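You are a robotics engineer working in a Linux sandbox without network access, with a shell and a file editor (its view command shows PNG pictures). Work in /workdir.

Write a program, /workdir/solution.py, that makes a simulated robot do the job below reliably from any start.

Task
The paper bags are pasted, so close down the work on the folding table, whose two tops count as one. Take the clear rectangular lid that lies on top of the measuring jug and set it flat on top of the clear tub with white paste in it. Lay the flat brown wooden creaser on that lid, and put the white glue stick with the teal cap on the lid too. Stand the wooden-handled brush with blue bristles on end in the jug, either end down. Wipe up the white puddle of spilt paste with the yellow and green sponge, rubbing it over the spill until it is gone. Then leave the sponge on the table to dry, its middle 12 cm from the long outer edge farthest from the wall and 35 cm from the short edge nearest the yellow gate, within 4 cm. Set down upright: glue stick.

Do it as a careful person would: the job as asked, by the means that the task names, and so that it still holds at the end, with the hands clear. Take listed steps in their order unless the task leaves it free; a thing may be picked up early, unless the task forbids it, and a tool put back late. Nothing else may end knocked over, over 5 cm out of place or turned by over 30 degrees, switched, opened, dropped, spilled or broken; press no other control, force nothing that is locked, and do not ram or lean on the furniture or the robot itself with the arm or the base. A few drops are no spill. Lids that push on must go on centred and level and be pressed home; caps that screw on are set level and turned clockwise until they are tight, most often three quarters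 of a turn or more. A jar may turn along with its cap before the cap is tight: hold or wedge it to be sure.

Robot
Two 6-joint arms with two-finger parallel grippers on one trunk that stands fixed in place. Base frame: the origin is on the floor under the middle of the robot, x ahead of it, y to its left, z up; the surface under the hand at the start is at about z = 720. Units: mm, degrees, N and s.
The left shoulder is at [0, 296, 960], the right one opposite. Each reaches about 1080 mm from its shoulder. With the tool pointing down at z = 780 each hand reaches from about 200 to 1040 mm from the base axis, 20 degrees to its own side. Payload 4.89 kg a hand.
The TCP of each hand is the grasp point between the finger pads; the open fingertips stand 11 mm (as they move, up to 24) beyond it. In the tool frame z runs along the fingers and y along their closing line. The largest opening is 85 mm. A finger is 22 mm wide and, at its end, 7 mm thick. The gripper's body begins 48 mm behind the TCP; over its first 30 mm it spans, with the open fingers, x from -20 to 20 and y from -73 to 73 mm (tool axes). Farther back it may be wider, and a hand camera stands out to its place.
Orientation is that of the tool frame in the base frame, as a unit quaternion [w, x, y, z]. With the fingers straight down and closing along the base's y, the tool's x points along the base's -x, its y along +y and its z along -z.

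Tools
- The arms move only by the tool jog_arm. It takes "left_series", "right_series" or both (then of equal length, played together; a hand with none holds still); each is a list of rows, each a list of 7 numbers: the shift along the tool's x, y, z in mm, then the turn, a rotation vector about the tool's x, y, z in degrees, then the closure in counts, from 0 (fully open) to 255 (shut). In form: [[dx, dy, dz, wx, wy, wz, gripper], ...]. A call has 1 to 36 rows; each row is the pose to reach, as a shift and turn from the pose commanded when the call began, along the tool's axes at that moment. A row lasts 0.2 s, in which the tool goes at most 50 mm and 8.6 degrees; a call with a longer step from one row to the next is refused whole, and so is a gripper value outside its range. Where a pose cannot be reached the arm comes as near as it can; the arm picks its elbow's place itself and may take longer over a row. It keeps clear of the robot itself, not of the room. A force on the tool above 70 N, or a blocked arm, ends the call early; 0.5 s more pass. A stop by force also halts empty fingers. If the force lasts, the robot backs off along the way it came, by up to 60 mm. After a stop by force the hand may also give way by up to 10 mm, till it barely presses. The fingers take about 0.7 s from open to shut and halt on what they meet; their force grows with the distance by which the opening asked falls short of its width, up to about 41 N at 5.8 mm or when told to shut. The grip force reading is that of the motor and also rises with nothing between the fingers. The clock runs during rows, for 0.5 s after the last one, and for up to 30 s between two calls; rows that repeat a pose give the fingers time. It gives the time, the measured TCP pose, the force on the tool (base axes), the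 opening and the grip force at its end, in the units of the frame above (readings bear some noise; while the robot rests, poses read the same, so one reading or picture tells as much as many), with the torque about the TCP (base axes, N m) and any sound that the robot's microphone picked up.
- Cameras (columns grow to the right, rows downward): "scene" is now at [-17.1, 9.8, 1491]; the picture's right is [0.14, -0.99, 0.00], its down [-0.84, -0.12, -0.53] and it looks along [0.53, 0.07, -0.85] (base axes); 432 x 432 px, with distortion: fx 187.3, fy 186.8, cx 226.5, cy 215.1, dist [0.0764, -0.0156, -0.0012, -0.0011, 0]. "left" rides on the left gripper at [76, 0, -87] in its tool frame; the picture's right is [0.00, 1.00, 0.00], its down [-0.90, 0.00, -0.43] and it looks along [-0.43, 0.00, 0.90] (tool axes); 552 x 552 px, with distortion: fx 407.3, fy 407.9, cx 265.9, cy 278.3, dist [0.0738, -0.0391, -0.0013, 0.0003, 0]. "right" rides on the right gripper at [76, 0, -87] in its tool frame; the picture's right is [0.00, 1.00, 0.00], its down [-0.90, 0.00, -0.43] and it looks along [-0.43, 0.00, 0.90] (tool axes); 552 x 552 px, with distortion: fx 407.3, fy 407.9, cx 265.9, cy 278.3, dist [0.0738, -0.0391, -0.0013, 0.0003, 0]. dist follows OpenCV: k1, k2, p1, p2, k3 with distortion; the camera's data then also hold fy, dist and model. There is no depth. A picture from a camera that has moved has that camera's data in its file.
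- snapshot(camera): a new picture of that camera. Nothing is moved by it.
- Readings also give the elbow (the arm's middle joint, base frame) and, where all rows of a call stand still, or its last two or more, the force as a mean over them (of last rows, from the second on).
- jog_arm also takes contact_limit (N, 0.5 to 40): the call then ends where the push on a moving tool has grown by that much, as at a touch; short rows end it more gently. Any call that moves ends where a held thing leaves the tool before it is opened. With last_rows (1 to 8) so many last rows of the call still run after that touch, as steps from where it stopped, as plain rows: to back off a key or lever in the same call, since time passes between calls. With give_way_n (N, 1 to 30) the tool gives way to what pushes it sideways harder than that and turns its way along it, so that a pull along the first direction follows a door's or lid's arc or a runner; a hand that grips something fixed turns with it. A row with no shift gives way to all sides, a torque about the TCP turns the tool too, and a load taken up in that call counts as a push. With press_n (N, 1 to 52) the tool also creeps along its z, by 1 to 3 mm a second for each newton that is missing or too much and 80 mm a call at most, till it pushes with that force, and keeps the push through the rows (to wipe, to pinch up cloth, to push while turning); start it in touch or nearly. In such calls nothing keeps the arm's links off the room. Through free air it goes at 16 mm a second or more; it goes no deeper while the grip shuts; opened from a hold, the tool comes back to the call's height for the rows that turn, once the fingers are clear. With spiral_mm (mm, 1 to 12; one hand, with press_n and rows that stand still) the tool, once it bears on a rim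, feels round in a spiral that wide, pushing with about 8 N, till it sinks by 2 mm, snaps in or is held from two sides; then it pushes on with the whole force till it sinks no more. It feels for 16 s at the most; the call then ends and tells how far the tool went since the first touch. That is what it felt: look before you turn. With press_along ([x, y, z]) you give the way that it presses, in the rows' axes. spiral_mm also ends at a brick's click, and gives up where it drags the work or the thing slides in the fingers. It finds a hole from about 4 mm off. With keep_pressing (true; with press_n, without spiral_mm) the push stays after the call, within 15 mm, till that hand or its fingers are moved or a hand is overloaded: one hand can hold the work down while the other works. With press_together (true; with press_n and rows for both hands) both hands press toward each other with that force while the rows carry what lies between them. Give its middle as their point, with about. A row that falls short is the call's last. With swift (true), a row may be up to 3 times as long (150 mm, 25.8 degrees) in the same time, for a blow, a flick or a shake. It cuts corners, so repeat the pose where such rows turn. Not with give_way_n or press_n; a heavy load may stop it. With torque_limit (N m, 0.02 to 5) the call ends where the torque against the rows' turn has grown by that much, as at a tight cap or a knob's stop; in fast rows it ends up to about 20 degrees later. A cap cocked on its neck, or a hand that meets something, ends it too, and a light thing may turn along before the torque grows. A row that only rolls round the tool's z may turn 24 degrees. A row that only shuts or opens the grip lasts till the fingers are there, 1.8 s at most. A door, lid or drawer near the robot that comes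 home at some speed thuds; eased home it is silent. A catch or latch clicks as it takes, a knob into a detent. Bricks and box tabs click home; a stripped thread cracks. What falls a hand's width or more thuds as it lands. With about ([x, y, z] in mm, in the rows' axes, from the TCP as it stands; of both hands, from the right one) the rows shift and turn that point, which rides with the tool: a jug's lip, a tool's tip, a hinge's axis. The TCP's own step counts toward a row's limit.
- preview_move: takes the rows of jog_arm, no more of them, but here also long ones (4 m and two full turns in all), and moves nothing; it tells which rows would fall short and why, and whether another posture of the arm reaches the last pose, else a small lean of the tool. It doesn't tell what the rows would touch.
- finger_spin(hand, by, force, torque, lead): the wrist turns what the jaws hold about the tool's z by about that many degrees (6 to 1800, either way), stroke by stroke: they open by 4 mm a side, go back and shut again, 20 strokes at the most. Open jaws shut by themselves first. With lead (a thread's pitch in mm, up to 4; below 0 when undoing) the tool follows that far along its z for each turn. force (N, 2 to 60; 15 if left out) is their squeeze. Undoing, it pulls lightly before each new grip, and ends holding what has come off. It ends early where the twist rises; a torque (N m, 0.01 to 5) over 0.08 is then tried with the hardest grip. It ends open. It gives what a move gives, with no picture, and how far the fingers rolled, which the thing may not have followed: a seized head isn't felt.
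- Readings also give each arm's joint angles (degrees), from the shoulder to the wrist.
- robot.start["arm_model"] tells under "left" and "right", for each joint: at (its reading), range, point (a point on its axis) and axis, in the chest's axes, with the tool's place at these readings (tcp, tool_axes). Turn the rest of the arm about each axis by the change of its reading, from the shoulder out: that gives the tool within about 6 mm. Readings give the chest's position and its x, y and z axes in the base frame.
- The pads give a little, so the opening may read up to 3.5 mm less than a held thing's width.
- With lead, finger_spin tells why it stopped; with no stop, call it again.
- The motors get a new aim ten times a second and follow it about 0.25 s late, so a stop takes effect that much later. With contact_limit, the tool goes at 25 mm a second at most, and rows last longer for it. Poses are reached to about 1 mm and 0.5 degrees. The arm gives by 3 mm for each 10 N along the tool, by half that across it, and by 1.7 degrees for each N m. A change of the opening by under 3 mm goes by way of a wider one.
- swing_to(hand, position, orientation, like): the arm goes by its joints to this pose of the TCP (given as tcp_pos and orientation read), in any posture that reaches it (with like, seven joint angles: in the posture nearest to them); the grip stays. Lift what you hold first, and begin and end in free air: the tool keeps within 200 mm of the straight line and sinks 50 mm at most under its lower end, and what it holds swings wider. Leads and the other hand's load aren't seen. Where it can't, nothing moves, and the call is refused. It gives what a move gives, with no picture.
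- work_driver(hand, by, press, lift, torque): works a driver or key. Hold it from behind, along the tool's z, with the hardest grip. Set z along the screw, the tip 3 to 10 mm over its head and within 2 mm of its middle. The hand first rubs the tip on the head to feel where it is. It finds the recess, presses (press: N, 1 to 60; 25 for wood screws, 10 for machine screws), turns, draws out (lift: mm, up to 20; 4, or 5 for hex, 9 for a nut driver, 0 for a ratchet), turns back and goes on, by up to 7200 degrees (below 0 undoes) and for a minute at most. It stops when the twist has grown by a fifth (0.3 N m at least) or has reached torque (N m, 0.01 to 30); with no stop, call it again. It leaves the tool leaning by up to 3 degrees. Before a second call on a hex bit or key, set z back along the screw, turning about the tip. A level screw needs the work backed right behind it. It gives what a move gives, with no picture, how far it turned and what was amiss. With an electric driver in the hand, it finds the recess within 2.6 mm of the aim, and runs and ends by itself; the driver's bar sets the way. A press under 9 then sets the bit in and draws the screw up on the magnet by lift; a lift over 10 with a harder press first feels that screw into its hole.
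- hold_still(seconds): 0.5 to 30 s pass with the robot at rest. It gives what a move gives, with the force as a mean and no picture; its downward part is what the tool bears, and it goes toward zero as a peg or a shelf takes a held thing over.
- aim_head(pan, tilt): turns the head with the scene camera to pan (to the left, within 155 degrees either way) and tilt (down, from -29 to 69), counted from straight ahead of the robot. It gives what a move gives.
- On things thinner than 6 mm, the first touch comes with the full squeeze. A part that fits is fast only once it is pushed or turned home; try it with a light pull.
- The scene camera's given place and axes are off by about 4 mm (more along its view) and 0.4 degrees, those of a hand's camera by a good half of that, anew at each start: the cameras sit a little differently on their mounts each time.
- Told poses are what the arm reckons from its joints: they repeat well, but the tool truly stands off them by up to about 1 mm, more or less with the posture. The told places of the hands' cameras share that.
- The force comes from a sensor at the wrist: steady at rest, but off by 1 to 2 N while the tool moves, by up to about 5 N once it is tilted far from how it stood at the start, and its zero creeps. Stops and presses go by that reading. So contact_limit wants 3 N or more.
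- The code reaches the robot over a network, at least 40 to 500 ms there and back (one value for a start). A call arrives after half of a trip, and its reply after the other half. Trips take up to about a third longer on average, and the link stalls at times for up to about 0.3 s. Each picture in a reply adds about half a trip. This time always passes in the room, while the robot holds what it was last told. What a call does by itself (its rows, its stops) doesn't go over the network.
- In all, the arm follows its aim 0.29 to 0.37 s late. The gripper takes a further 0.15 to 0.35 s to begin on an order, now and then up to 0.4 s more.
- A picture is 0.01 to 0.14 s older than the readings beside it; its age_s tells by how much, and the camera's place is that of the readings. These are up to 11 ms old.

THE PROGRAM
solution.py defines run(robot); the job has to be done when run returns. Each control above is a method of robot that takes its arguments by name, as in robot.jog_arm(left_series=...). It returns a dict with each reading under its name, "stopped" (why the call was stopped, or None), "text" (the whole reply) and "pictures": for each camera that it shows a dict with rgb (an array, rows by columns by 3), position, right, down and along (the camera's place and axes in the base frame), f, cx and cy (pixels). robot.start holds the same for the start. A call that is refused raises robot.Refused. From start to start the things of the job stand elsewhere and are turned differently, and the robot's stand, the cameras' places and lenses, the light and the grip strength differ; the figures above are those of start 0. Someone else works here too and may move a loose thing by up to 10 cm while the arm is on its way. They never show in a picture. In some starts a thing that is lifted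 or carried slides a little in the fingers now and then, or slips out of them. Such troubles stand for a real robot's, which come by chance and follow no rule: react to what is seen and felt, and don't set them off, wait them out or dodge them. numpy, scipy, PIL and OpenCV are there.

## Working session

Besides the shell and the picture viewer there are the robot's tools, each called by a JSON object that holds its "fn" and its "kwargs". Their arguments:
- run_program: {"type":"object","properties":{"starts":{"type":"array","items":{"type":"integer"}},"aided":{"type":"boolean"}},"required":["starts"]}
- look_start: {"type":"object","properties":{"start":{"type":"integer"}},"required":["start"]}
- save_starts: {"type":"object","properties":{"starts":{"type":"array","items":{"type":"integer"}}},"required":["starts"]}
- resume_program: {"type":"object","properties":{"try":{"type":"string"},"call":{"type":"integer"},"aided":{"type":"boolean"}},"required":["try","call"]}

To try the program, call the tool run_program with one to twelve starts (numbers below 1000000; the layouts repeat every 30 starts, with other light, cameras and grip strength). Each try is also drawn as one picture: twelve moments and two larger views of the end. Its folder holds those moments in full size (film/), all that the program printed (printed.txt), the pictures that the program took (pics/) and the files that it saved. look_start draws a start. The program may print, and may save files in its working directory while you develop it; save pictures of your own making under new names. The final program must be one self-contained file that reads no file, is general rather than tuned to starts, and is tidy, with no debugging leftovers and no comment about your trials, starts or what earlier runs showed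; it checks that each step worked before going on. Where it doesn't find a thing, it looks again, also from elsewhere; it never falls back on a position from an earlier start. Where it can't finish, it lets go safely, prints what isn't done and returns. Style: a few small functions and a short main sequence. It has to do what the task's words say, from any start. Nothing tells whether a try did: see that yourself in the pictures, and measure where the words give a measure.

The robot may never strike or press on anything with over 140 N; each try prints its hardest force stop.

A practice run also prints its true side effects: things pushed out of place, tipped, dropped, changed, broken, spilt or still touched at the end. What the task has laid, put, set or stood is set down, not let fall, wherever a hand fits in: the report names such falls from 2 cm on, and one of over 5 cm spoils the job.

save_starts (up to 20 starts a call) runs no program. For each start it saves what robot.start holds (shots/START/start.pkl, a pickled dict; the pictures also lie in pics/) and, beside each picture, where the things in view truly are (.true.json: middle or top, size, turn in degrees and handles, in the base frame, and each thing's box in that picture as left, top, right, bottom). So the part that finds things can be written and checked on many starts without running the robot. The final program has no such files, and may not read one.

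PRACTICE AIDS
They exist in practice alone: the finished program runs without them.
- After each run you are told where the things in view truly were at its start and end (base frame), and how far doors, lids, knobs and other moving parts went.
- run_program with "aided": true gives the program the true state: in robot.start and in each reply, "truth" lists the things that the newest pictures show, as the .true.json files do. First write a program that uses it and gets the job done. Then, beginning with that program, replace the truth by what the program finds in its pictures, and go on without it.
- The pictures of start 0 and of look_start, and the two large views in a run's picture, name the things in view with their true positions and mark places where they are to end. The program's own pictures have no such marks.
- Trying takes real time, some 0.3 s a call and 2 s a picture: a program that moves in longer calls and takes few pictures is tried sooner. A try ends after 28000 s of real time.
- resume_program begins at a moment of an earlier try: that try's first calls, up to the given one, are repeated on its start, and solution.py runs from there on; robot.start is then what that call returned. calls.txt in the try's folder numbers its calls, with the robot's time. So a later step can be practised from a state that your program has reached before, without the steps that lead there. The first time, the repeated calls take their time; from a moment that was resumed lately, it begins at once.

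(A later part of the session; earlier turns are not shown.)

View /workdir/runs/010_start0/film.png

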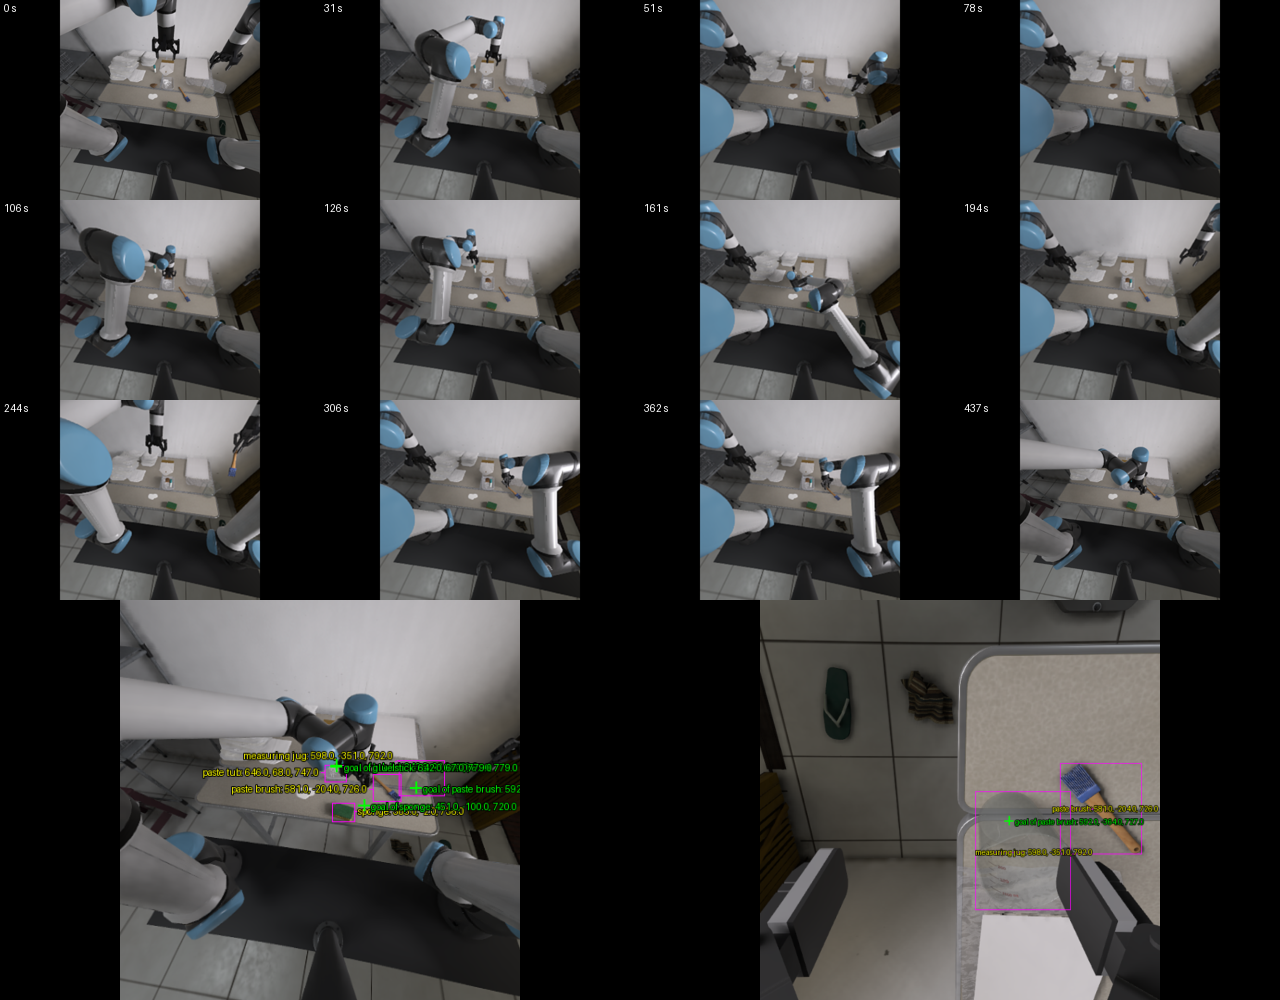

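```bash
cd /workdir && cat dev/sol.py | sed -n 1,420p
```

```text
"""Closes down the paper-bag work: lid on the tub, creaser and glue stick on the lid, brush in the jug,
spill wiped up, sponge laid out to dry.

Lengths are in mm and angles in degrees. A point in plan is a complex number x + iy. A pose is
[x, y, z, yaw, pitch]. A hand's own frame has z toward the wrist and y along the closing line, so at
yaw 0 and pitch 0 it points down, and pitch swings its fingers forward.
"""
from collections import namedtuple
from dataclasses import dataclass
from itertools import product

import cv2
import numpy as np
from scipy import fft, ndimage, optimize
from scipy.spatial.transform import Rotation

TABLE = 720.0
TUB_RIM = TABLE + 53
LID_FLOOR = TUB_RIM + 3.5
JUG_FLOOR = TABLE + 4
JUG_RIM = TABLE + 145
PAPER_TOP = TABLE + 130
FREE_AIR = TABLE + 255
TABLE_SIZE = 854 + 1200j
DRYING_SPOT = 120 + 350j
CAMERA = np.array([-76.0, 0.0, 87.0])
STATIONS = (520 - 300j, 690 - 110j, 520 + 170j, 770 + 300j)
TRIES = 6


class Mishap(Exception):
    """Something went wrong that another try may mend."""


class Stuck(Exception):
    """Something went wrong that another try will not mend."""


# Geometry

def unit(angle):
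    return np.exp(1j * np.radians(angle))


def wrap(angle, period=360):
    return (angle + period / 2) % period - period / 2


def flat(points):
    return points[..., 0] + 1j * points[..., 1]


def solid(xy, z):
    xy, z = np.broadcast_arrays(xy, z)
    return np.stack([xy.real, xy.imag, z], -1)


def pose_at(xy, z, yaw=0.0, pitch=0.0):
    return np.array([xy.real, xy.imag, z, yaw, pitch], float)


def raised(pose, height):
    return pose + [0, 0, height, 0, 0]


def axes(pose):
    a, b = unit(pose[3:])
    return np.array([[a.real * b.real, -a.imag, -a.real * b.imag],
                     [a.imag * b.real, a.real, -a.imag * b.imag],
                     [b.imag, 0, b.real]])


def placed(pose, points):
    """Takes points from the frame of a pose into the base frame."""
    return pose[:3] + np.asarray(points) @ axes(pose).T


def anchored(point, target):
    """The pose, turned like the target, whose own point lies at the target."""
    return np.r_[placed(target, -np.asarray(point)), target[3:]]


def within(pose, xy):
    """Takes points in plan into the frame of a level pose."""
    return (xy - flat(pose)) / unit(pose[3])


def resampled(ring, step):
    ring = np.r_[ring, ring[0]]
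    run = np.r_[0, np.cumsum(abs(np.diff(ring)))]
    return np.interp(np.arange(0, run[-1], step), run, ring)


def rounded(length, width, radius, step=2.0):
    turn = unit(np.arange(90.5, 450))
    corners = (length / 2 - radius) * np.sign(turn.real) + 1j * (width / 2 - radius) * np.sign(turn.imag)
    return resampled(corners + radius * turn, step)


def circle(radius, step=2.0):
    return rounded(2 * radius, 2 * radius, radius, step)


def prism(outline, *heights):
    return np.vstack([solid(outline, z) for z in heights])


def tip(opening):
    """How far the fingertips stand beyond the TCP."""
    return np.sqrt(57.15 ** 2 - (opening / 2 - 6.4) ** 2) - 33.1


def hand_boxes(opening):
    """Opposite corners of each finger's pad and knuckle, then of the palm, the wrist and the camera."""
    y, z = opening / 2, -tip(opening)
    finger = np.array([[[-12, y, z], [12, y + 9, z + 38]], [[-20, y, z + 38], [20, y + 30, 60]]])
    body = [[[-20, -70, 48], [20, 70, 78]], [[-45, -50, 78], [45, 50, 250]], [[-100, -25, 65], [-40, 25, 115]]]
    return np.concatenate([finger, finger * [1, -1, 1], body])


def clearance(cloud, pose, boxes):
    """How far a cloud of points keeps from boxes that ride with a pose; below 0 it reaches into them."""
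    local = ((cloud - pose[:3]) @ axes(pose))[:, None]
    return (abs(local - boxes.mean(1)) - np.ptp(boxes, axis=1) / 2).max(2).min(initial=np.inf)


# The things

Grip = namedtuple("Grip", "pose cost")
Sighting = namedtuple("Sighting", "score form pose")


@dataclass(eq=False)
class Form:
    """One way in which a thing can rest, in its own frame, whose origin is on what carries it."""
    outline: np.ndarray
    height: float
    levels: tuple = (TABLE,)     # heights at which it may rest
    yaws: range = range(0, 360, 2)
    rings: tuple = ()            # a colourless thing is known by these (line, height) ...
    shine: float = 0.0           # ... the more so where they are bright ...
    quality: float = 0.45        # ... if they stand out this well
    hues: tuple = ()             # a coloured thing is known by these ranges of hue ...
    marks: np.ndarray = None     # ... on a body with these corners ...
    pale: tuple = None           # ... and perhaps a white spot here
    grips: tuple = ()
    width: float = 0.0           # between the pads while it is held
    opening: float = 85.0
    soft: bool = False
    thin: bool = False           # is taken with the fingertips down on what it lies on
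    foot: tuple = None           # the end to stand it on, if it is to be turned up


def grips(width, spots, depth, yaws, pitches, cost=0):
    """Hand poses whose pads, shut to a width, close on a spot with their lowest corner at a depth."""
    found = []
    for spot, yaw, pitch in product(spots, yaws, pitches):
        lean = unit(pitch).imag
        tips = pose_at(spot + 12 * lean * unit(yaw), depth + 11 * abs(lean), yaw, pitch)
        found.append(Grip(anchored([0, 0, -tip(width)], tips), cost + abs(pitch - pitches[0]) * 4))
    return found


def table_form():
    """The right-hand end of the front top, with its rail; the origin is 125 + 150i from the outer corner."""
    rails = [rounded(250 - 2 * inset, 1200 - 2 * inset, 42 - inset, 3) + 450j for inset in (0, 11)]
    return Form(None, 0, yaws=range(-12, 13), rings=[(rail[rail.imag < 150], 0) for rail in rails], quality=0.35)


def creaser_form(side):
    outline = np.array([-24 + 33j, 4 + 34j, 26 + 33j, 37 + 25j, 42 + 13j, 38 - 1j, 28 - 15j, 13 - 24j, -10 - 33j, -26 - 35j])
    outline = outline.real + 1j * side * outline.imag
    across = grips(67, [-15 - 1j * side], 0.5, (0, 180), (0, 10, -10, 20, -20))
    lengthwise = grips(67, [8 + 12j * side], 0.5, (90, 270), (0, 15, -15), cost=600)
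    return Form(outline, 9, (TABLE, LID_FLOOR), hues=[(303, 335)], marks=prism(outline * 0.96, 0, 6),
                grips=across + lengthwise, width=67, thin=True)


def glue_forms():
    ring = circle(11.5, 6)
    lying_cap = np.vstack([np.c_[np.full(len(ring), x), ring.real, ring.imag + 12.5] for x in (9, 47)])
    common = dict(levels=(TABLE, LID_FLOOR), hues=[(158, 190)], width=25, opening=55)
    return [Form(circle(12.5, 8), 97, yaws=range(1), marks=prism(ring, 58, 95),
                 grips=grips(25, [0], 59, range(0, 360, 15), (0, 15, 30)), **common),
            Form(rounded(97, 25, 1, 8), 25, marks=lying_cap, pale=(-15, 0, 20), foot=(-48.5, 0, 12.5),
                 grips=grips(25, [26], 3, (0,), (-45, -35)), **common)]


def sponge_form(width, height):
    outline = rounded(96, width, 10, 8)
    return Form(outline, height, yaws=range(0, 180, 2), hues=[(192, 288)], marks=prism(outline, 4, height),
                grips=grips(0.73 * width, [0], height - 22, (0, 180), (0,)), width=0.73 * width, soft=True)


def brush_form():
    outline = np.array([103 + 7j, -50 + 17j, -103 + 17j, -103 - 17j, -50 - 17j, 103 - 7j])
    holds = grips(17, [82], 1, (0,), (-30, -15, -45)) + grips(17, [66], 1, (0,), (-30, -15, -45), cost=80)
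    return Form(outline, 11, hues=[(95, 140), (292, 325)], marks=prism(outline, 2, 9), foot=(-103, 0, 5.5),
                grips=holds, width=17, opening=44, thin=True)


FORMS = {
    "table": [table_form()],
    "tub": [Form(rounded(172, 127, 29, 10), 53, yaws=range(0, 180, 3), rings=[(rounded(172, 127, 29), 53)], shine=0.5)],
    "lid": [Form(rounded(183, 133, 22, 10), 7, (JUG_RIM, TUB_RIM, TABLE), range(0, 180, 3),
                 rings=[(rounded(181.5, 132, 21), 6.5)], shine=0.5,
                 grips=grips(2.4, [65j, -65j], 3.8, (0, 180), (0,)), width=2.4, opening=26, thin=True)],
    "jug": [Form(circle(63, 10), 145, yaws=range(1), rings=[(circle(59.5), 145), (circle(48), 2)], quality=0.13)],
    "creaser": [creaser_form(1), creaser_form(-1)],
    "glue stick": glue_forms(),
    "brush": [brush_form()],
    "sponge": [sponge_form(66, 35), sponge_form(36, 65)],
}
HOSTS = {"lid": "tub", "creaser": "tub", "glue stick": "tub", "brush": "jug"}


def cloud(sighting):
    """Points that fill the room a thing takes up, down to the table."""
    ring = resampled(sighting.form.outline, 12)
    top = placed(sighting.pose, solid(np.r_[ring, ring[::2] / 2, 0], sighting.form.height))
    points = np.vstack([top - [0, 0, depth] for depth in range(0, 225, 25)])
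    return points[points[:, 2] > TABLE]


# Seeing

class View:
    """A picture from a hand's camera, tied to the room."""

    def __init__(self, picture, fingers):
        self.eye = np.asarray(picture["position"], float)
        self.axes = np.array([picture[key] for key in ("right", "down", "along")], float)
        self.lens = np.array([[picture["f"], 0, picture["cx"]], [0, picture["fy"], picture["cy"]], [0, 0, 1]])
        self.distortion = np.asarray(picture["dist"], float)
        self.tone = np.log(cv2.GaussianBlur(picture["rgb"].astype(np.float32), (0, 0), 0.6) + 8)
        red, green, blue = np.moveaxis(self.tone, 2, 0)
        tint, lit = red - green + 1j * (blue - green), green >= np.median(green)
        tint -= np.median(tint.real[lit]) + 1j * np.median(tint.imag[lit])
        self.hue = np.where((abs(tint) > 0.19) & (green > 3.3), np.angle(tint, deg=True) % 360, 0)
        hidden = np.pad(np.zeros(np.subtract(green.shape, 2), np.uint8), 1, constant_values=1)
        for corners in fingers:
            cv2.fillConvexPoly(hidden, cv2.convexHull(self.pixels(corners).astype(np.int32)), 1)
        self.tone[hidden > 0] = np.nan
        self.cut = ndimage.binary_dilation(hidden, iterations=4)

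    def pixels(self, points):
        local = (points - self.eye) @ self.axes.T
        x, y = np.moveaxis(np.clip(local[..., :2] / np.maximum(local[..., 2:], 1e-3), -1.2, 1.2), -1, 0)
        k1, k2, p1, p2, k3 = self.distortion
        r = np.minimum(x * x + y * y, 1.3)
        gain = 1 + r * (k1 + r * (k2 + r * k3))
        bent = [x * gain + 2 * p1 * x * y + p2 * (r + 2 * x * x), y * gain + p1 * (r + 2 * y * y) + 2 * p2 * x * y]
        return (np.stack(bent, -1) * np.diag(self.lens)[:2] + self.lens[:2, 2]).astype(np.float32)

    def cast(self, pixels, z):
        """Where the rays through pixels meet a level."""
        straight = cv2.undistortPoints(np.asarray(pixels, float).reshape(-1, 1, 2), self.lens, self.distortion)[:, 0]
        rays = np.c_[straight, np.ones(len(straight))] @ self.axes
        return flat(self.eye) + flat(rays) * (z - self.eye[2]) / np.minimum(rays[:, 2], -0.05)

    def tones(self, xy, z):
        """Log colours of a 2-D array of points on a level; NaN where they are out of sight."""
        return cv2.remap(self.tone, self.pixels(solid(xy, z)), None, cv2.INTER_LINEAR, borderValue=(np.nan,) * 3)

    def blobs(self, hues):
        """The borders of the patches that have these hues, as pixels."""
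        mask = np.any([(self.hue > low) & (self.hue < high) for low, high in hues], 0)
        mask = ndimage.binary_opening(ndimage.binary_closing(mask, iterations=2))
        borders = cv2.findContours(mask.astype(np.uint8), cv2.RETR_EXTERNAL, cv2.CHAIN_APPROX_NONE)[0]
        return [border[:, 0] for border in borders if len(border) > 40]


def grid(centre, half, step=1):
    steps = np.arange(-half, half, step)
    return centre + steps[:, None] + 1j * steps


def line_field(tones, shine):
    """For each point, how clearly a line runs through it (0 to 1), at twice the angle of its normal."""
    tones = cv2.GaussianBlur(tones, (0, 0), 0.8)
    field, power = 0, 1
    for channel in (tones.mean(2) / 0.01, (tones[..., 2] - tones[..., 0]) / 0.006):
        dx, dy = np.nan_to_num(np.gradient(channel))
        field, power = field + (dx + 1j * dy) ** 2, power + dx ** 2 + dy ** 2
    edge = ndimage.gaussian_filter(field, 1) / ndimage.gaussian_filter(power, 1)
    xx, xy, yy = [ndimage.gaussian_filter(tones[..., 2], 1.3, (2 - k, k), truncate=3) for k in range(3)]
    ridge = np.nan_to_num((yy - xx - 2j * xy) * (xx + yy < 0) / 0.01)
    field = (1 - shine) * edge + shine * ridge / np.sqrt(1 + abs(ridge) ** 2)
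    return np.where(np.isnan(tones[..., 0]), np.nan, field)


def ring_votes(field, ring, normals, yaws):
    """How well a ring fits a line field at every yaw and every second point."""
    spectrum = fft.fft2(ndimage.gaussian_filter(np.nan_to_num(field), 1.2)[::2, ::2].astype(np.complex64))
    votes = []
    for turn in unit(yaws):
        stamp, at = np.zeros_like(spectrum), np.round(ring * turn / 2)
        np.add.at(stamp, (at.real.astype(int), at.imag.astype(int)), normals * turn ** 2)
        votes.append(fft.ifft2(spectrum * fft.fft2(stamp).conj()).real)
    return np.array(votes)


def match_rings(view, form, level, centre, radius, yaws, share):
    """Yields sightings of a colourless thing, scored by the weaker half of its lines."""
    half = 2 * fft.next_fast_len(int(radius + max(abs(ring).max() for ring, _ in form.rings)) // 2 + 4)
    layers = [(line_field(view.tones(grid(centre, half), level + z), form.shine), ring,
               -np.exp(2j * np.angle(np.gradient(ring)))) for ring, z in form.rings]
    votes, shifts = sum(ring_votes(*layer, yaws) for layer in layers), grid(0, half, 2)
    best = votes.max(0) * (abs(shifts) <= radius)
    peaks = np.argwhere((best == ndimage.maximum_filter(best, 5)) & (best > 0))

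    def support(fit):
        turn, size, parts = unit(fit[2]), 1 + 0.025 * np.tanh(fit[3] / 3), []
        for field, ring, normals in layers:
            at = ring * turn * size + flat(fit) + half * (1 + 1j)
            parts.append((ndimage.map_coordinates(field, [at.real, at.imag], order=1) / (normals * turn ** 2)).real)
        return np.concatenate(parts)

    for i, j in peaks[np.argsort(-best[tuple(peaks.T)])[:4]]:
        fit = np.array([shifts[i, j].real, shifts[i, j].imag, yaws[votes[:, i, j].argmax()], 0.0])
        options = dict(initial_simplex=np.vstack([fit, fit + np.eye(4)]), xatol=0.1, fatol=0.2)
        fit = optimize.minimize(lambda q: -np.nansum(support(q)), fit, method="Nelder-Mead", options=options).x
        along = support(fit)
        shown = along[~np.isnan(along)]
        if len(shown) > share * len(along):
            weaker = np.sort(ndimage.uniform_filter1d(shown, 15, mode="wrap"))[:len(shown) // 2]
            yield Sighting(weaker.mean() / form.quality, form, pose_at(centre + flat(fit), level, fit[2]))


def match_blobs(view, form, level, yaws, share):
    """Yields sightings of a coloured thing, scored by how well its shadow fits a patch in all directions."""
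    ways, turns, eye = unit(np.arange(0, 360, 10)), unit(yaws)[:, None], flat(view.eye)
    spread = (view.eye[2] - level) / (view.eye[2] - level - form.marks[:, 2])
    for blob in view.blobs(form.hues):
        border = view.cast(blob, level)
        extents = (border[:, None] / ways).real
        whole = ~view.cut[blob[:, 1], blob[:, 0]][extents.argmax(0)]
        if whole.mean() < share:
            continue
        centres = np.full(turns.shape, border.mean())
        for _ in range(8):
            shadow = eye + (centres + turns * flat(form.marks) - eye) * spread
            excess = extents.max(0) - (shadow[..., None] / ways).real.max(1)
            excess = np.where(whole, excess, np.maximum(excess, 0))
            centres += 2 * (excess * ways).mean(1, keepdims=True) / spread.mean()
        error = np.sqrt((excess ** 2).sum(1) / whole.sum())
        if form.pale:
            spot = view.tones(centres + turns * form.pale[0], level + form.pale[2])[:, 0, 2]
            error += 2 * np.nan_to_num(np.fmax.reduce(spot) - spot, nan=1)
        best = error.argmin()
        yield Sighting(3.5 / error[best], form, pose_at(centres[best, 0], level, yaws[best]))


def sightings(view, form, level, centre, radius, yaws, share):
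    """Good matches of a form near a point, of which at least a share is in sight."""
    yaws = np.array(yaws, float)
    found = (match_rings(view, form, level, centre, radius, yaws, share) if form.rings
             else match_blobs(view, form, level, yaws, share))
    return [s for s in found if s.score > 1 and abs(flat(s.pose) - centre) <= radius]


def white_patches(view, points, usable):
    """Yields the patches on a grid of points of the table that are much lighter than it, and if each is whole."""
    blue = np.where(usable, view.tones(points, TABLE)[..., 2], np.nan)
    if np.isnan(blue).all():
        return
    labels, count = ndimage.label(ndimage.binary_opening(blue > np.nanpercentile(blue, 35) + 0.25))
    cut = set(labels[ndimage.binary_dilation(np.isnan(blue), iterations=2)])
    for label in range(1, count + 1):
        yield points[labels == label], label not in cut


# Moving

class Arm:
    """One arm, moved by poses in the base frame."""

    def __init__(self, robot, side):
        self.robot, self.side, self.readings = robot, side, dict(robot.start)
        self.sign = 1 if side == "left" else -1
        self.base = 60 + 420j * self.sign
        self.opening = 85.0
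        self.load = None

    def read(self, name):
        return self.readings[f"{self.side}_{name}"]

    def frame(self):
        return Rotation.from_quat(np.roll(self.read("orientation"), -1)).as_matrix()

    def pose(self):
        frame, joints = self.frame(), self.read("joint angles")
        yaw = np.angle(flat(frame[:, 1]) / 1j, deg=True)
        pitch = np.degrees(np.arctan2((flat(frame[:, 2]) / unit(yaw)).real, -frame[2, 2]))
        wound = joints[0] - joints[6]
        return np.array([*self.read("tcp_pos"), wound + wrap(yaw - wound), pitch])

    def azimuth(self, xy):
        """The direction of the upright plane in which the arm bends to bring its wrist to a point."""
        away = xy - self.base
        return np.angle(away, deg=True) + self.sign * np.degrees(np.arcsin(134 / max(abs(away), 134)))

    def wound(self, pose):
        """The same pose, with the yaw at which the wrist is least twisted."""
        azimuth = self.azimuth(flat(placed(pose, [0, 0, 242])))
        return np.r_[pose[:3], azimuth + wrap(pose[3] - azimuth), pose[4]]

    def slack(self, pose):
        """About how far a pose is inside the arm's reach, the wrist's twist and the room left by the trunk."""
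        wrist = placed(pose, [0, 0, 242])
        azimuth = self.azimuth(flat(wrist))
        link = np.cross(solid(1j * unit(azimuth), 0), axes(pose)[:, 2])
        end = wrist - 100 * link / np.linalg.norm(link)
        reach = np.hypot(((flat(end) - self.base) / unit(azimuth)).real, end[2] - 960)
        return min(817 - reach, 2 * (168 - abs(pose[3] - azimuth)), abs(flat(wrist)) - 200)

    def drawn_in(self, pose):
        """The pose, drawn toward the shoulder if it is just out of reach."""
        inward = -unit(self.azimuth(flat(pose)))
        nearer = (pose + pose_at(inward * distance, 0) for distance in range(0, 200, 5))
```

```bash
cd /workdir && cat dev/sol.py | sed -n 420,900p
```

```text
        nearer = (pose + pose_at(inward * distance, 0) for distance in range(0, 200, 5))
        return next((p for p in nearer if self.slack(p) > 0), pose)

    def jog(self, rows, **options):
        counts = int(round(255 * (1 - self.opening / 85)))
        series = [[*map(float, row), counts] for row in rows]
        self.readings.update(self.robot.jog_arm(**{f"{self.side}_series": series}, **options))
        return self.readings["stopped"]

    def move(self, *poses, step=45, **options):
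        """Follows straight lines through poses and tells why it stopped early, if it did."""
        path = [self.pose()]
        for pose in poses:
            change = pose - path[-1]
            count = np.ceil(max(np.linalg.norm(change[:3]) / step, np.hypot(*change[3:]) / 7.5, 1))
            path += list(np.linspace(path[-1], pose, int(count) + 1)[1:])
        path = path[1:] + path[-1:]
        while path:
            here, frame = self.pose(), self.frame()
            part = [p for p in path[:36] if np.hypot(*(p[3:] - here[3:])) < 170]
            turns = Rotation.from_matrix([frame.T @ axes(p) * [-1, 1, -1] for p in part]).as_rotvec(degrees=True)
            stopped = self.jog(np.c_[(np.array(part)[:, :3] - here[:3]) @ frame, turns], **options)
            if self.load and not self.holds(self.load.form):
                self.load = None
                raise Mishap("it slipped out of the fingers")
            if stopped:
                return stopped
            path = path[len(part):]

    def go(self, *poses, step=45):
        """Moves through free air and makes sure of arriving."""
        if self.move(*poses, step=step) or np.linalg.norm(self.pose() - poses[-1]) > 10:
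            raise Mishap("the arm did not get where it was sent")

    def travel(self, pose):
        """Goes to a pose by way of the free air above all the things."""
        above = [self.drawn_in(raised(p, max(0, FREE_AIR - p[2]))) for p in (self.pose(), pose)]
        self.go(*above, pose, step=30 if self.load else 45)

    def feel_down(self, pose, beyond):
        """Sinks to a pose and slowly on beyond it; tells how far above the pose it met something, or None."""
        way = [raised(pose, height) for height in np.arange(7, -beyond - 0.1, -1.4)]
        return self.pose()[2] - pose[2] if self.move(*way, contact_limit=4) else None

    def set_opening(self, opening):
        self.opening = opening
        self.jog(np.zeros((2, 6)))

    def holds(self, form):
        return abs(self.read("width") - form.width) < min(0.6 * form.width, 9) and self.read("grip_force") > 1.5

    def view(self):
        picture = self.robot.snapshot(camera=self.side)["pictures"][self.side]
        corners = [list(product(*box.T)) for box in hand_boxes(self.read("width"))[:4]]
        return View(picture, placed(self.pose(), np.reshape(corners, (2, -1, 3))))

    def viewpoint(self, xy, height, yaw=None):
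        """A pose with the camera at a height over a point, or as nearly over it as the arm reaches."""
        options = [(0, yaw)] if yaw is not None else []
        for lean, yaw in options + [(lean, self.azimuth(xy)) for lean in range(0, 50, 6)]:
            eye = xy - (height - TABLE) * np.tan(np.radians(lean)) * unit(yaw)
            pose = self.wound(anchored(CAMERA, pose_at(eye, height, yaw, lean - 13)))
            if self.slack(pose) > 10:
                break
        return pose

    def park(self):
        self.opening = 85.0
        home = pose_at(420 + 460j * self.sign, 1080)
        if np.linalg.norm(self.pose() - home) > 20:
            self.travel(home)


Plan = namedtuple("Plan", "cost arm grip pose")
Load = namedtuple("Load", "name form grip source")


def holding(thing, grip):
    """The pose of a hand that has this grip on a thing."""
    return np.r_[placed(thing, grip.pose[:3]), thing[3:] + grip.pose[3:]]


def held(hand, grip):
    """The pose of a thing on which a hand has this grip."""
    return anchored(grip.pose[:3], np.r_[hand[:3], hand[3:] - grip.pose[3:]])


class Bench:
    """What is known of the table and the things on it, and the ways to look at them."""

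    def __init__(self, robot):
        self.robot = robot
        self.arms = [Arm(robot, "left"), Arm(robot, "right")]
        self.arm = self.arms[1]
        self.seen = {}
        self.paper = np.empty((0, 3))
        self.spill = None
        self.failed_grips = []

    def place_of(self, name):
        if name not in self.seen:
            raise Stuck(f"the {name} was not found")
        return self.seen[name].pose

    def corner(self):
        """The table's outer corner on the robot's side and toward the gate, which is on its right."""
        return anchored([125, 150, 0], self.place_of("table"))

    def on_table(self, xy, margin=0):
        away = within(self.corner(), xy) - TABLE_SIZE / 2
        return (abs(away.real) < TABLE_SIZE.real / 2 - margin) & (abs(away.imag) < TABLE_SIZE.imag / 2 - margin)

    def over(self, name, xy, margin=0):
        """Whether points lie within the outline of a thing, grown by a margin."""
        if name not in self.seen:
            return np.zeros(np.shape(xy), bool)
        away, outline = within(self.place_of(name), xy), self.seen[name].form.outline
        return (abs(away.real) < outline.real.max() + margin) & (abs(away.imag) < outline.imag.max() + margin)

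    def plausible(self, name, pose):
        if name == "table":
            return True
        if pose[2] in (TUB_RIM, LID_FLOOR):
            return self.over("tub", flat(pose))
        return self.on_table(flat(pose), -20) and not (name == "lid" and self.over("tub", flat(pose), -40))

    def nearest(self, xy):
        return self.arms[int(xy.imag < 0)]

    def use(self, arm):
        """Makes room for one arm by parking the other, unless that one holds something."""
        for other in self.arms:
            if other is not arm and not other.load:
                other.park()
        self.arm = arm

    def look(self, arm, xy, height, yaw=None):
        self.use(arm)
        if not arm.load:
            arm.opening = 85.0
        arm.travel(arm.viewpoint(xy, max(height, FREE_AIR + 105), yaw))
        return arm.view()

    def spot(self, name, views, levels=None):
        """Looks for a thing in views and keeps the best sighting; tells whether there was one."""
        found = []
        for view, form in product(views, FORMS[name]):
            for level in levels or form.levels:
                depth = view.eye[2] - level - form.height
                centre = view.cast([view.lens[0, 2], 250], level + form.height)[0]
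                radius = depth * (0.62 if form.rings else 2)
                found += sightings(view, form, level, centre, radius, form.yaws, 0.85)
        best = max((s for s in found if self.plausible(name, s.pose)), key=lambda s: s.score, default=None)
        if best:
            self.seen[name] = best
            if name == "lid" and best.pose[2] == JUG_RIM:
                self.seen["jug"] = Sighting(1, FORMS["jug"][0], pose_at(flat(best.pose), TABLE))
        return best is not None

    def survey(self, shift=0j):
        """Views from high over all the table; a hand that holds something stays where it is."""
        stations = [(self.nearest(xy), xy + shift) for xy in STATIONS]
        return [self.look(arm, xy, TABLE + 510) for arm, xy in stations if not arm.load]

    def take_stock(self):
        """Finds the table, the things on it, the piles of paper and the spill."""
        names = ["table", "tub", "lid", "creaser", "glue stick", "brush", "sponge"]
        for shift in (0, 70 - 70j, -60 + 80j):
            views = self.survey(shift)
            names = [name for name in names if not self.spot(name, views, FORMS[name][0].levels[:1])]
            for view in views:
                self.spot_white(view)
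            if not names and self.spill is not None:
                break

    def spot_white(self, view):
        """Big white patches are paper; a small round one away from the tub is the spill."""
        points = grid(flat(view.eye), 450, 3)
        for patch, whole in white_patches(view, points, self.on_table(points, 15)):
            area, span = 9 * len(patch), 2 * abs(patch - patch.mean()).max()
            if area > 15000:
                self.paper = np.vstack([self.paper, prism(patch[::29], PAPER_TOP, PAPER_TOP - 50, PAPER_TOP - 100)])
            elif whole and area > max(2000, 0.35 * span ** 2) and not self.over("tub", patch.mean()):
                if self.spill is None or len(patch) > len(self.spill):
                    self.spill = patch

    def close_up(self, name, arm, yaw):
        """A view from straight over the thing that shows it, or None."""
        for _ in range(3):
            before = self.place_of(name)
            view = self.look(arm, flat(before), before[2] + self.seen[name].form.height + 290, yaw)
            if not self.spot(name, [view]):
                return None
            if abs(flat(self.place_of(name) - before)) < 40:
                break
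        return view

    def find(self, name, arm=None, yaw=None):
        """Measures a thing's place from close by; if it is not there, looks from higher up, then all over."""
        xy = flat(self.place_of(name))
        arm = arm or (self.arm if abs(xy - self.arm.base) < 830 else self.nearest(xy))
        searches = (lambda: [self.look(arm, xy, TABLE + 540)], self.survey, lambda: self.survey(70 - 70j))
        view = self.close_up(name, arm, yaw)
        for search in searches:
            if not view and self.spot(name, search()):
                view = self.close_up(name, arm if arm.load else self.nearest(flat(self.place_of(name))), yaw)
        if not view:
            raise Stuck(f"the {name} was not found")
        return view

    def still_there(self, name, view):
        _, form, pose = self.seen[name]
        return bool(sightings(view, form, pose[2], flat(pose), 9, [pose[3]], 0.25))

    def stains(self, arm):
        """The points around the spill's place that still have paste on them."""
        centre = self.spill.mean()
        view, points = self.look(arm, centre, TABLE), grid(centre, 130)
        usable = self.on_table(points, 20) & ~self.over("tub", points, 25)
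        patches = [patch for patch, _ in white_patches(view, points, usable)]
        near = [patch for patch in patches if abs(patch.mean() - self.spill).min() < 40]
        return np.concatenate([np.empty(0), *near])


class Handler(Bench):
    """Plans how to take and set down the things, and does it."""

    def obstacles(self, name):
        """The other things as clouds of points; the last is guesswork: the paper's height and the jug's handle."""
        clouds = [cloud(sighting) for other, sighting in self.seen.items() if other not in (name, "table")]
        handle = prism(flat(self.seen["jug"].pose) + circle(100, 15), JUG_RIM - 15, JUG_RIM - 50, JUG_RIM - 85) if "jug" in self.seen else self.paper
        return clouds + [np.vstack([self.paper, handle])]

    def gaps(self, clouds, pose, opening, load=None):
        """How far each cloud keeps from the hand and from what it holds."""
        bodies = [(pose, hand_boxes(opening))]
        if load:
            corners = prism(load.form.outline, 0, load.form.height)
            bodies.append((held(pose, load.grip), np.array([[corners.min(0), corners.max(0)]])))
        nearby = [points[abs(flat(points) - flat(pose)) < 280] for points in clouds]
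        return np.array([min(clearance(points, *body) for body in bodies) for points in nearby])

    def strain(self, arm, clouds, pose, opening, load=None):
        """How awkward it is to come down to a pose; infinite if it cannot be done."""
        slack = min(arm.slack(pose), arm.slack(raised(pose, 50)))
        if slack < 0:
            return np.inf
        gaps = self.gaps(clouds, pose, opening, load)
        if gaps[:-1].min(initial=0) < -10:
            return np.inf
        crowding = np.maximum(25 - gaps, 0) ** 2
        twist = abs(pose[3] - arm.azimuth(flat(pose)))
        crossing = max(-arm.sign * pose[1], 0)
        return crowding[:-1].sum() + crowding[-1] / 4 + max(30 - slack, 0) ** 2 / 4 + twist / 4 + crossing / 2

    def drying_spot(self):
        return flat(placed(self.corner(), solid(DRYING_SPOT, 0)))

    def goals(self, name, form):
        """The poses in which a thing may be left."""
        host = self.place_of(HOSTS[name]) if name in HOSTS else pose_at(self.drying_spot(), TABLE)
        spots, level, yaws = {
            "lid": ([0], TUB_RIM, (0, 180)),
            "creaser": ([27, -27], LID_FLOOR, range(0, 360, 30)),
            "glue stick": ([54, -54, 54 + 25j, 54 - 25j, -54 + 25j, -54 - 25j], LID_FLOOR, range(0, 360, 30)),
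            "brush": ([0], JUG_FLOOR, range(0, 360, 15)),
            "sponge": ([0], TABLE, range(0, 360, 30)),
        }[name]
        goals = [pose_at(flat(host) + spot * unit(host[3]), level, host[3] + yaw) for spot, yaw in product(spots, yaws)]
        return [anchored(form.foot, goal + [0, 0, 0, 0, 90]) for goal in goals] if form.foot else goals

    def plan_release(self, arm, load, clouds):
        poses = [arm.wound(holding(goal, load.grip)) for goal in self.goals(load.name, load.form)]
        costs = [self.strain(arm, clouds, pose, load.form.opening, load) + abs(pose[3] - load.source[3]) / 4
                 for pose in poses]
        return Plan(min(costs), arm, load.grip, poses[np.argmin(costs)])

    def plan_grip(self, name, arms):
        """The arm and grip with which a thing is best taken and then set down where it belongs."""
        place, form, clouds, plans = self.place_of(name), self.seen[name].form, self.obstacles(name), []
        for arm in arms:
            options = []
            for grip in form.grips:
                pose = arm.wound(holding(place, grip))
                failures = sum(grip is failed for failed in self.failed_grips)
                cost = self.strain(arm, clouds, pose, form.opening) + grip.cost + 150 * failures
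                options.append(Plan(cost + 30 * (arm is not self.arm), arm, grip, pose))
            for plan in sorted(options, key=lambda p: p.cost)[:6]:
                release = self.plan_release(arm, Load(name, form, plan.grip, plan.pose), clouds)
                plans.append(plan._replace(cost=plan.cost + release.cost))
        best = min(plans, key=lambda p: p.cost)
        if best.cost == np.inf:
            raise Stuck(f"no hand can take the {name} to its place")
        return best

    def carry(self, arm, pose):
        """Takes the load to a pose, no higher than it must to pass over the other things."""
        here, clouds = arm.pose(), self.obstacles(arm.load.name)
        way = np.linspace(here, pose, 14)
        for height in np.arange(max(here[2] + 20, pose[2]), FREE_AIR + 150, 15):
            way[:, 2] = height
            if all(self.gaps(clouds, p, arm.load.form.width, arm.load).min() > 15 for p in way):
                break
        arm.go(raised(here, 4), raised(here, 15), arm.drawn_in(way[0]), arm.drawn_in(way[-1]), pose, step=28)

    def approach(self, name, come_near):
        """Comes near a thing and makes sure that it is still where it was seen; else finds it and comes again."""
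        trusted = False
        for _ in range(4):
            plan = come_near()
            if trusted or self.still_there(name, plan.arm.view()):
                return plan
            before = self.place_of(name)
            self.find(name, plan.arm, plan.pose[3])
            trusted = abs(flat(self.place_of(name) - before)) < 6
        raise Mishap(f"the {name} does not stay put")

    def pick(self, name, arms=None):
        """Takes a thing and tells which arm holds it."""
        def hover():
            plan = self.plan_grip(name, arms or self.arms)
            self.use(plan.arm)
            plan.arm.opening = self.seen[name].form.opening
            plan.arm.travel(raised(plan.pose, 50))
            return plan

        self.find(name, arms and arms[0])
        _, arm, grip, pose = self.approach(name, hover)
        form = self.seen[name].form
        self.failed_grips.append(grip)
        growth = (tip(form.width) - tip(form.opening)) * unit(pose[4]).real + 0.4
        met = arm.feel_down(raised(pose, -growth), 5) if form.thin else arm.feel_down(pose, 0)
        if form.thin and met is not None and met < 4:
            arm.move(raised(arm.pose(), growth))
        elif form.thin or met is not None:
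            raise Mishap(f"the fingers did not get down beside the {name}")
        arm.set_opening(form.width if form.soft else 0)
        if not arm.holds(form):
            raise Mishap(f"the fingers missed the {name}")
        self.failed_grips.pop()
        arm.load = Load(name, form, grip, arm.pose())
        return arm

    def lower(self, arm):
        """Brings the load to its place and down until it bears there."""
        load = arm.load

        def hover():
            plan = self.plan_release(arm, load, self.obstacles(load.name))
            if plan.cost == np.inf:
                raise Mishap(f"the {load.name} cannot be set down with this grip")
            goal = held(plan.pose, load.grip)
            height = JUG_RIM + 30 if load.name == "brush" else goal[2] + 45
            self.carry(arm, holding(pose_at(flat(goal), height, goal[3]), load.grip))
            return plan

        pose = (self.approach(HOSTS[load.name], hover) if load.name in HOSTS else hover()).pose
        if load.form.foot:
            above = raised(pose, 165 if load.name == "brush" else 25)
            level = arm.pose()
            arm.go(raised(level, max(0, above[2] - level[2] - 40)), above, step=28)
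        met = arm.feel_down(pose, 12)
        if met is None or met > 22:
            raise Mishap(f"the {load.name} did not come down where it should")

    def release(self, arm):
        """Opens the fingers and draws them back from the load."""
        load, arm.load = arm.load, None
        self.seen[load.name] = Sighting(1, load.form, held(arm.pose(), load.grip))
        arm.set_opening(load.form.opening)
        here = arm.pose()
        arm.go(arm.drawn_in(anchored([0, 0, -50], here)), step=25)

    def let_go(self):
        """Puts back whatever a hand still holds, and opens the empty hands."""
        for arm in self.arms:
            if arm.load:
                source = arm.load.source
                arm.travel(raised(source, 30))
                arm.feel_down(source, 12)
                self.release(arm)
            elif arm.opening < arm.read("width") + 3 < 80:
                arm.set_opening(min(arm.read("width") + 25, 85))

    def strokes(self, arm, stain):
        """Hand poses that take the sponge to and fro over a stain, keeping clear of the other things."""
        load, clouds, options = arm.load, self.obstacles("sponge")[:-1], []
        for yaw in (0, 90, 45, -45):
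            local, way = stain / unit(yaw), []
            middle, reach = (local.real.min() + local.real.max()) / 2, max(np.ptp(local.real) / 2 - 20, 5)
            lane = np.arange(local.imag.min() - 15, local.imag.max() + 25, 15)
            for index, x in enumerate(np.linspace(middle - reach, middle + reach, 2 + int(reach // 20))):
                way += [pose_at((x + 1j * y) * unit(yaw), load.source[2], yaw) for y in lane[::(-1) ** index]]
            clear = [p for p in way if arm.slack(p) > 0 and self.gaps(clouds, p, load.form.width, load).min() > 10]
            options.append((len(clear) / len(way) - abs(yaw) / 1000, clear))
        return max(options, key=lambda option: option[0])[1]

    def rub(self, arm, stain):
        way = self.strokes(arm, stain)
        if not way:
            raise Stuck("the sponge cannot get at the spill")
        self.use(arm)
        self.carry(arm, raised(way[0], 20))
        if arm.feel_down(way[0], 12) is None:
            raise Mishap("the sponge did not meet the table")
        level = arm.pose()[2] - way[0][2]
        arm.move(*[raised(pose, level) for pose in way + way[-2::-1]], step=16, press_n=6)


# The steps, each with its check

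def lid_is_on(bench):
    view = bench.find("tub")
    if not bench.spot("lid", [view], [TUB_RIM]):
        return False
    off = bench.place_of("lid") - bench.place_of("tub")
    return abs(flat(off)) < 9 and abs(wrap(off[3], 180)) < 6


def is_on_lid(bench, name):
    view = bench.find("tub")
    if not bench.spot("lid", [view], [TUB_RIM]):
        raise Stuck("the lid is not on the tub")
    if not bench.spot(name, [view]):
        return False
    _, form, pose = bench.seen[name]
    return pose[2] == LID_FLOOR and not form.foot and bench.over("lid", flat(pose), -25)


def brush_is_in(bench):
    view = bench.find("jug")
    heads = [view.cast(blob, JUG_FLOOR + 25).mean() for blob in view.blobs(FORMS["brush"][0].hues[:1])]
    return any(abs(head - flat(bench.place_of("jug"))) < 45 for head in heads)


def sponge_is_laid(bench):
    if bench.spill is None:
        raise Stuck("the spill was not found")
    bench.find("sponge", bench.nearest(bench.spill.mean()))
    return bench.wiped and abs(flat(bench.place_of("sponge")) - bench.drying_spot()) < 15


def put(bench, name):
    arm = bench.pick(name)
    bench.lower(arm)
    bench.release(arm)


def stand_brush(bench):
    arm = bench.pick("brush")
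    bench.lower(arm)
    form, grip = arm.load.form, arm.load.grip
    brush = held(arm.pose(), grip)
    foot = placed(brush, form.foot) + [0, 0, 0.5]
    leaning = [holding(anchored(form.foot, np.r_[foot, brush[3], 90 - lean]), grip) for lean in range(3, 19, 3)]
    arm.go(*leaning)
    bench.release(arm)


def wipe_up(bench):
    centre = bench.spill.mean()
    arm = bench.pick("sponge", [bench.nearest(centre)])
    watcher = next(other for other in bench.arms if other is not arm)
    stain = bench.spill
    for _ in range(0 if bench.wiped else 5):
        bench.rub(arm, stain)
        bench.carry(arm, pose_at(centre + 270j * arm.sign, arm.load.source[2] + 60))
        stain = bench.stains(watcher)
        if len(stain) < 40:
            bench.wiped = True
            break
    bench.use(arm)
    bench.lower(arm)
    bench.release(arm)


STEPS = (
    ("lid on the tub", lid_is_on, lambda bench: put(bench, "lid")),
    ("creaser on the lid", lambda bench: is_on_lid(bench, "creaser"), lambda bench: put(bench, "creaser")),
    ("glue stick on the lid", lambda bench: is_on_lid(bench, "glue stick"), lambda bench: put(bench, "glue stick")),
    ("brush in the jug", brush_is_in, stand_brush),
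```

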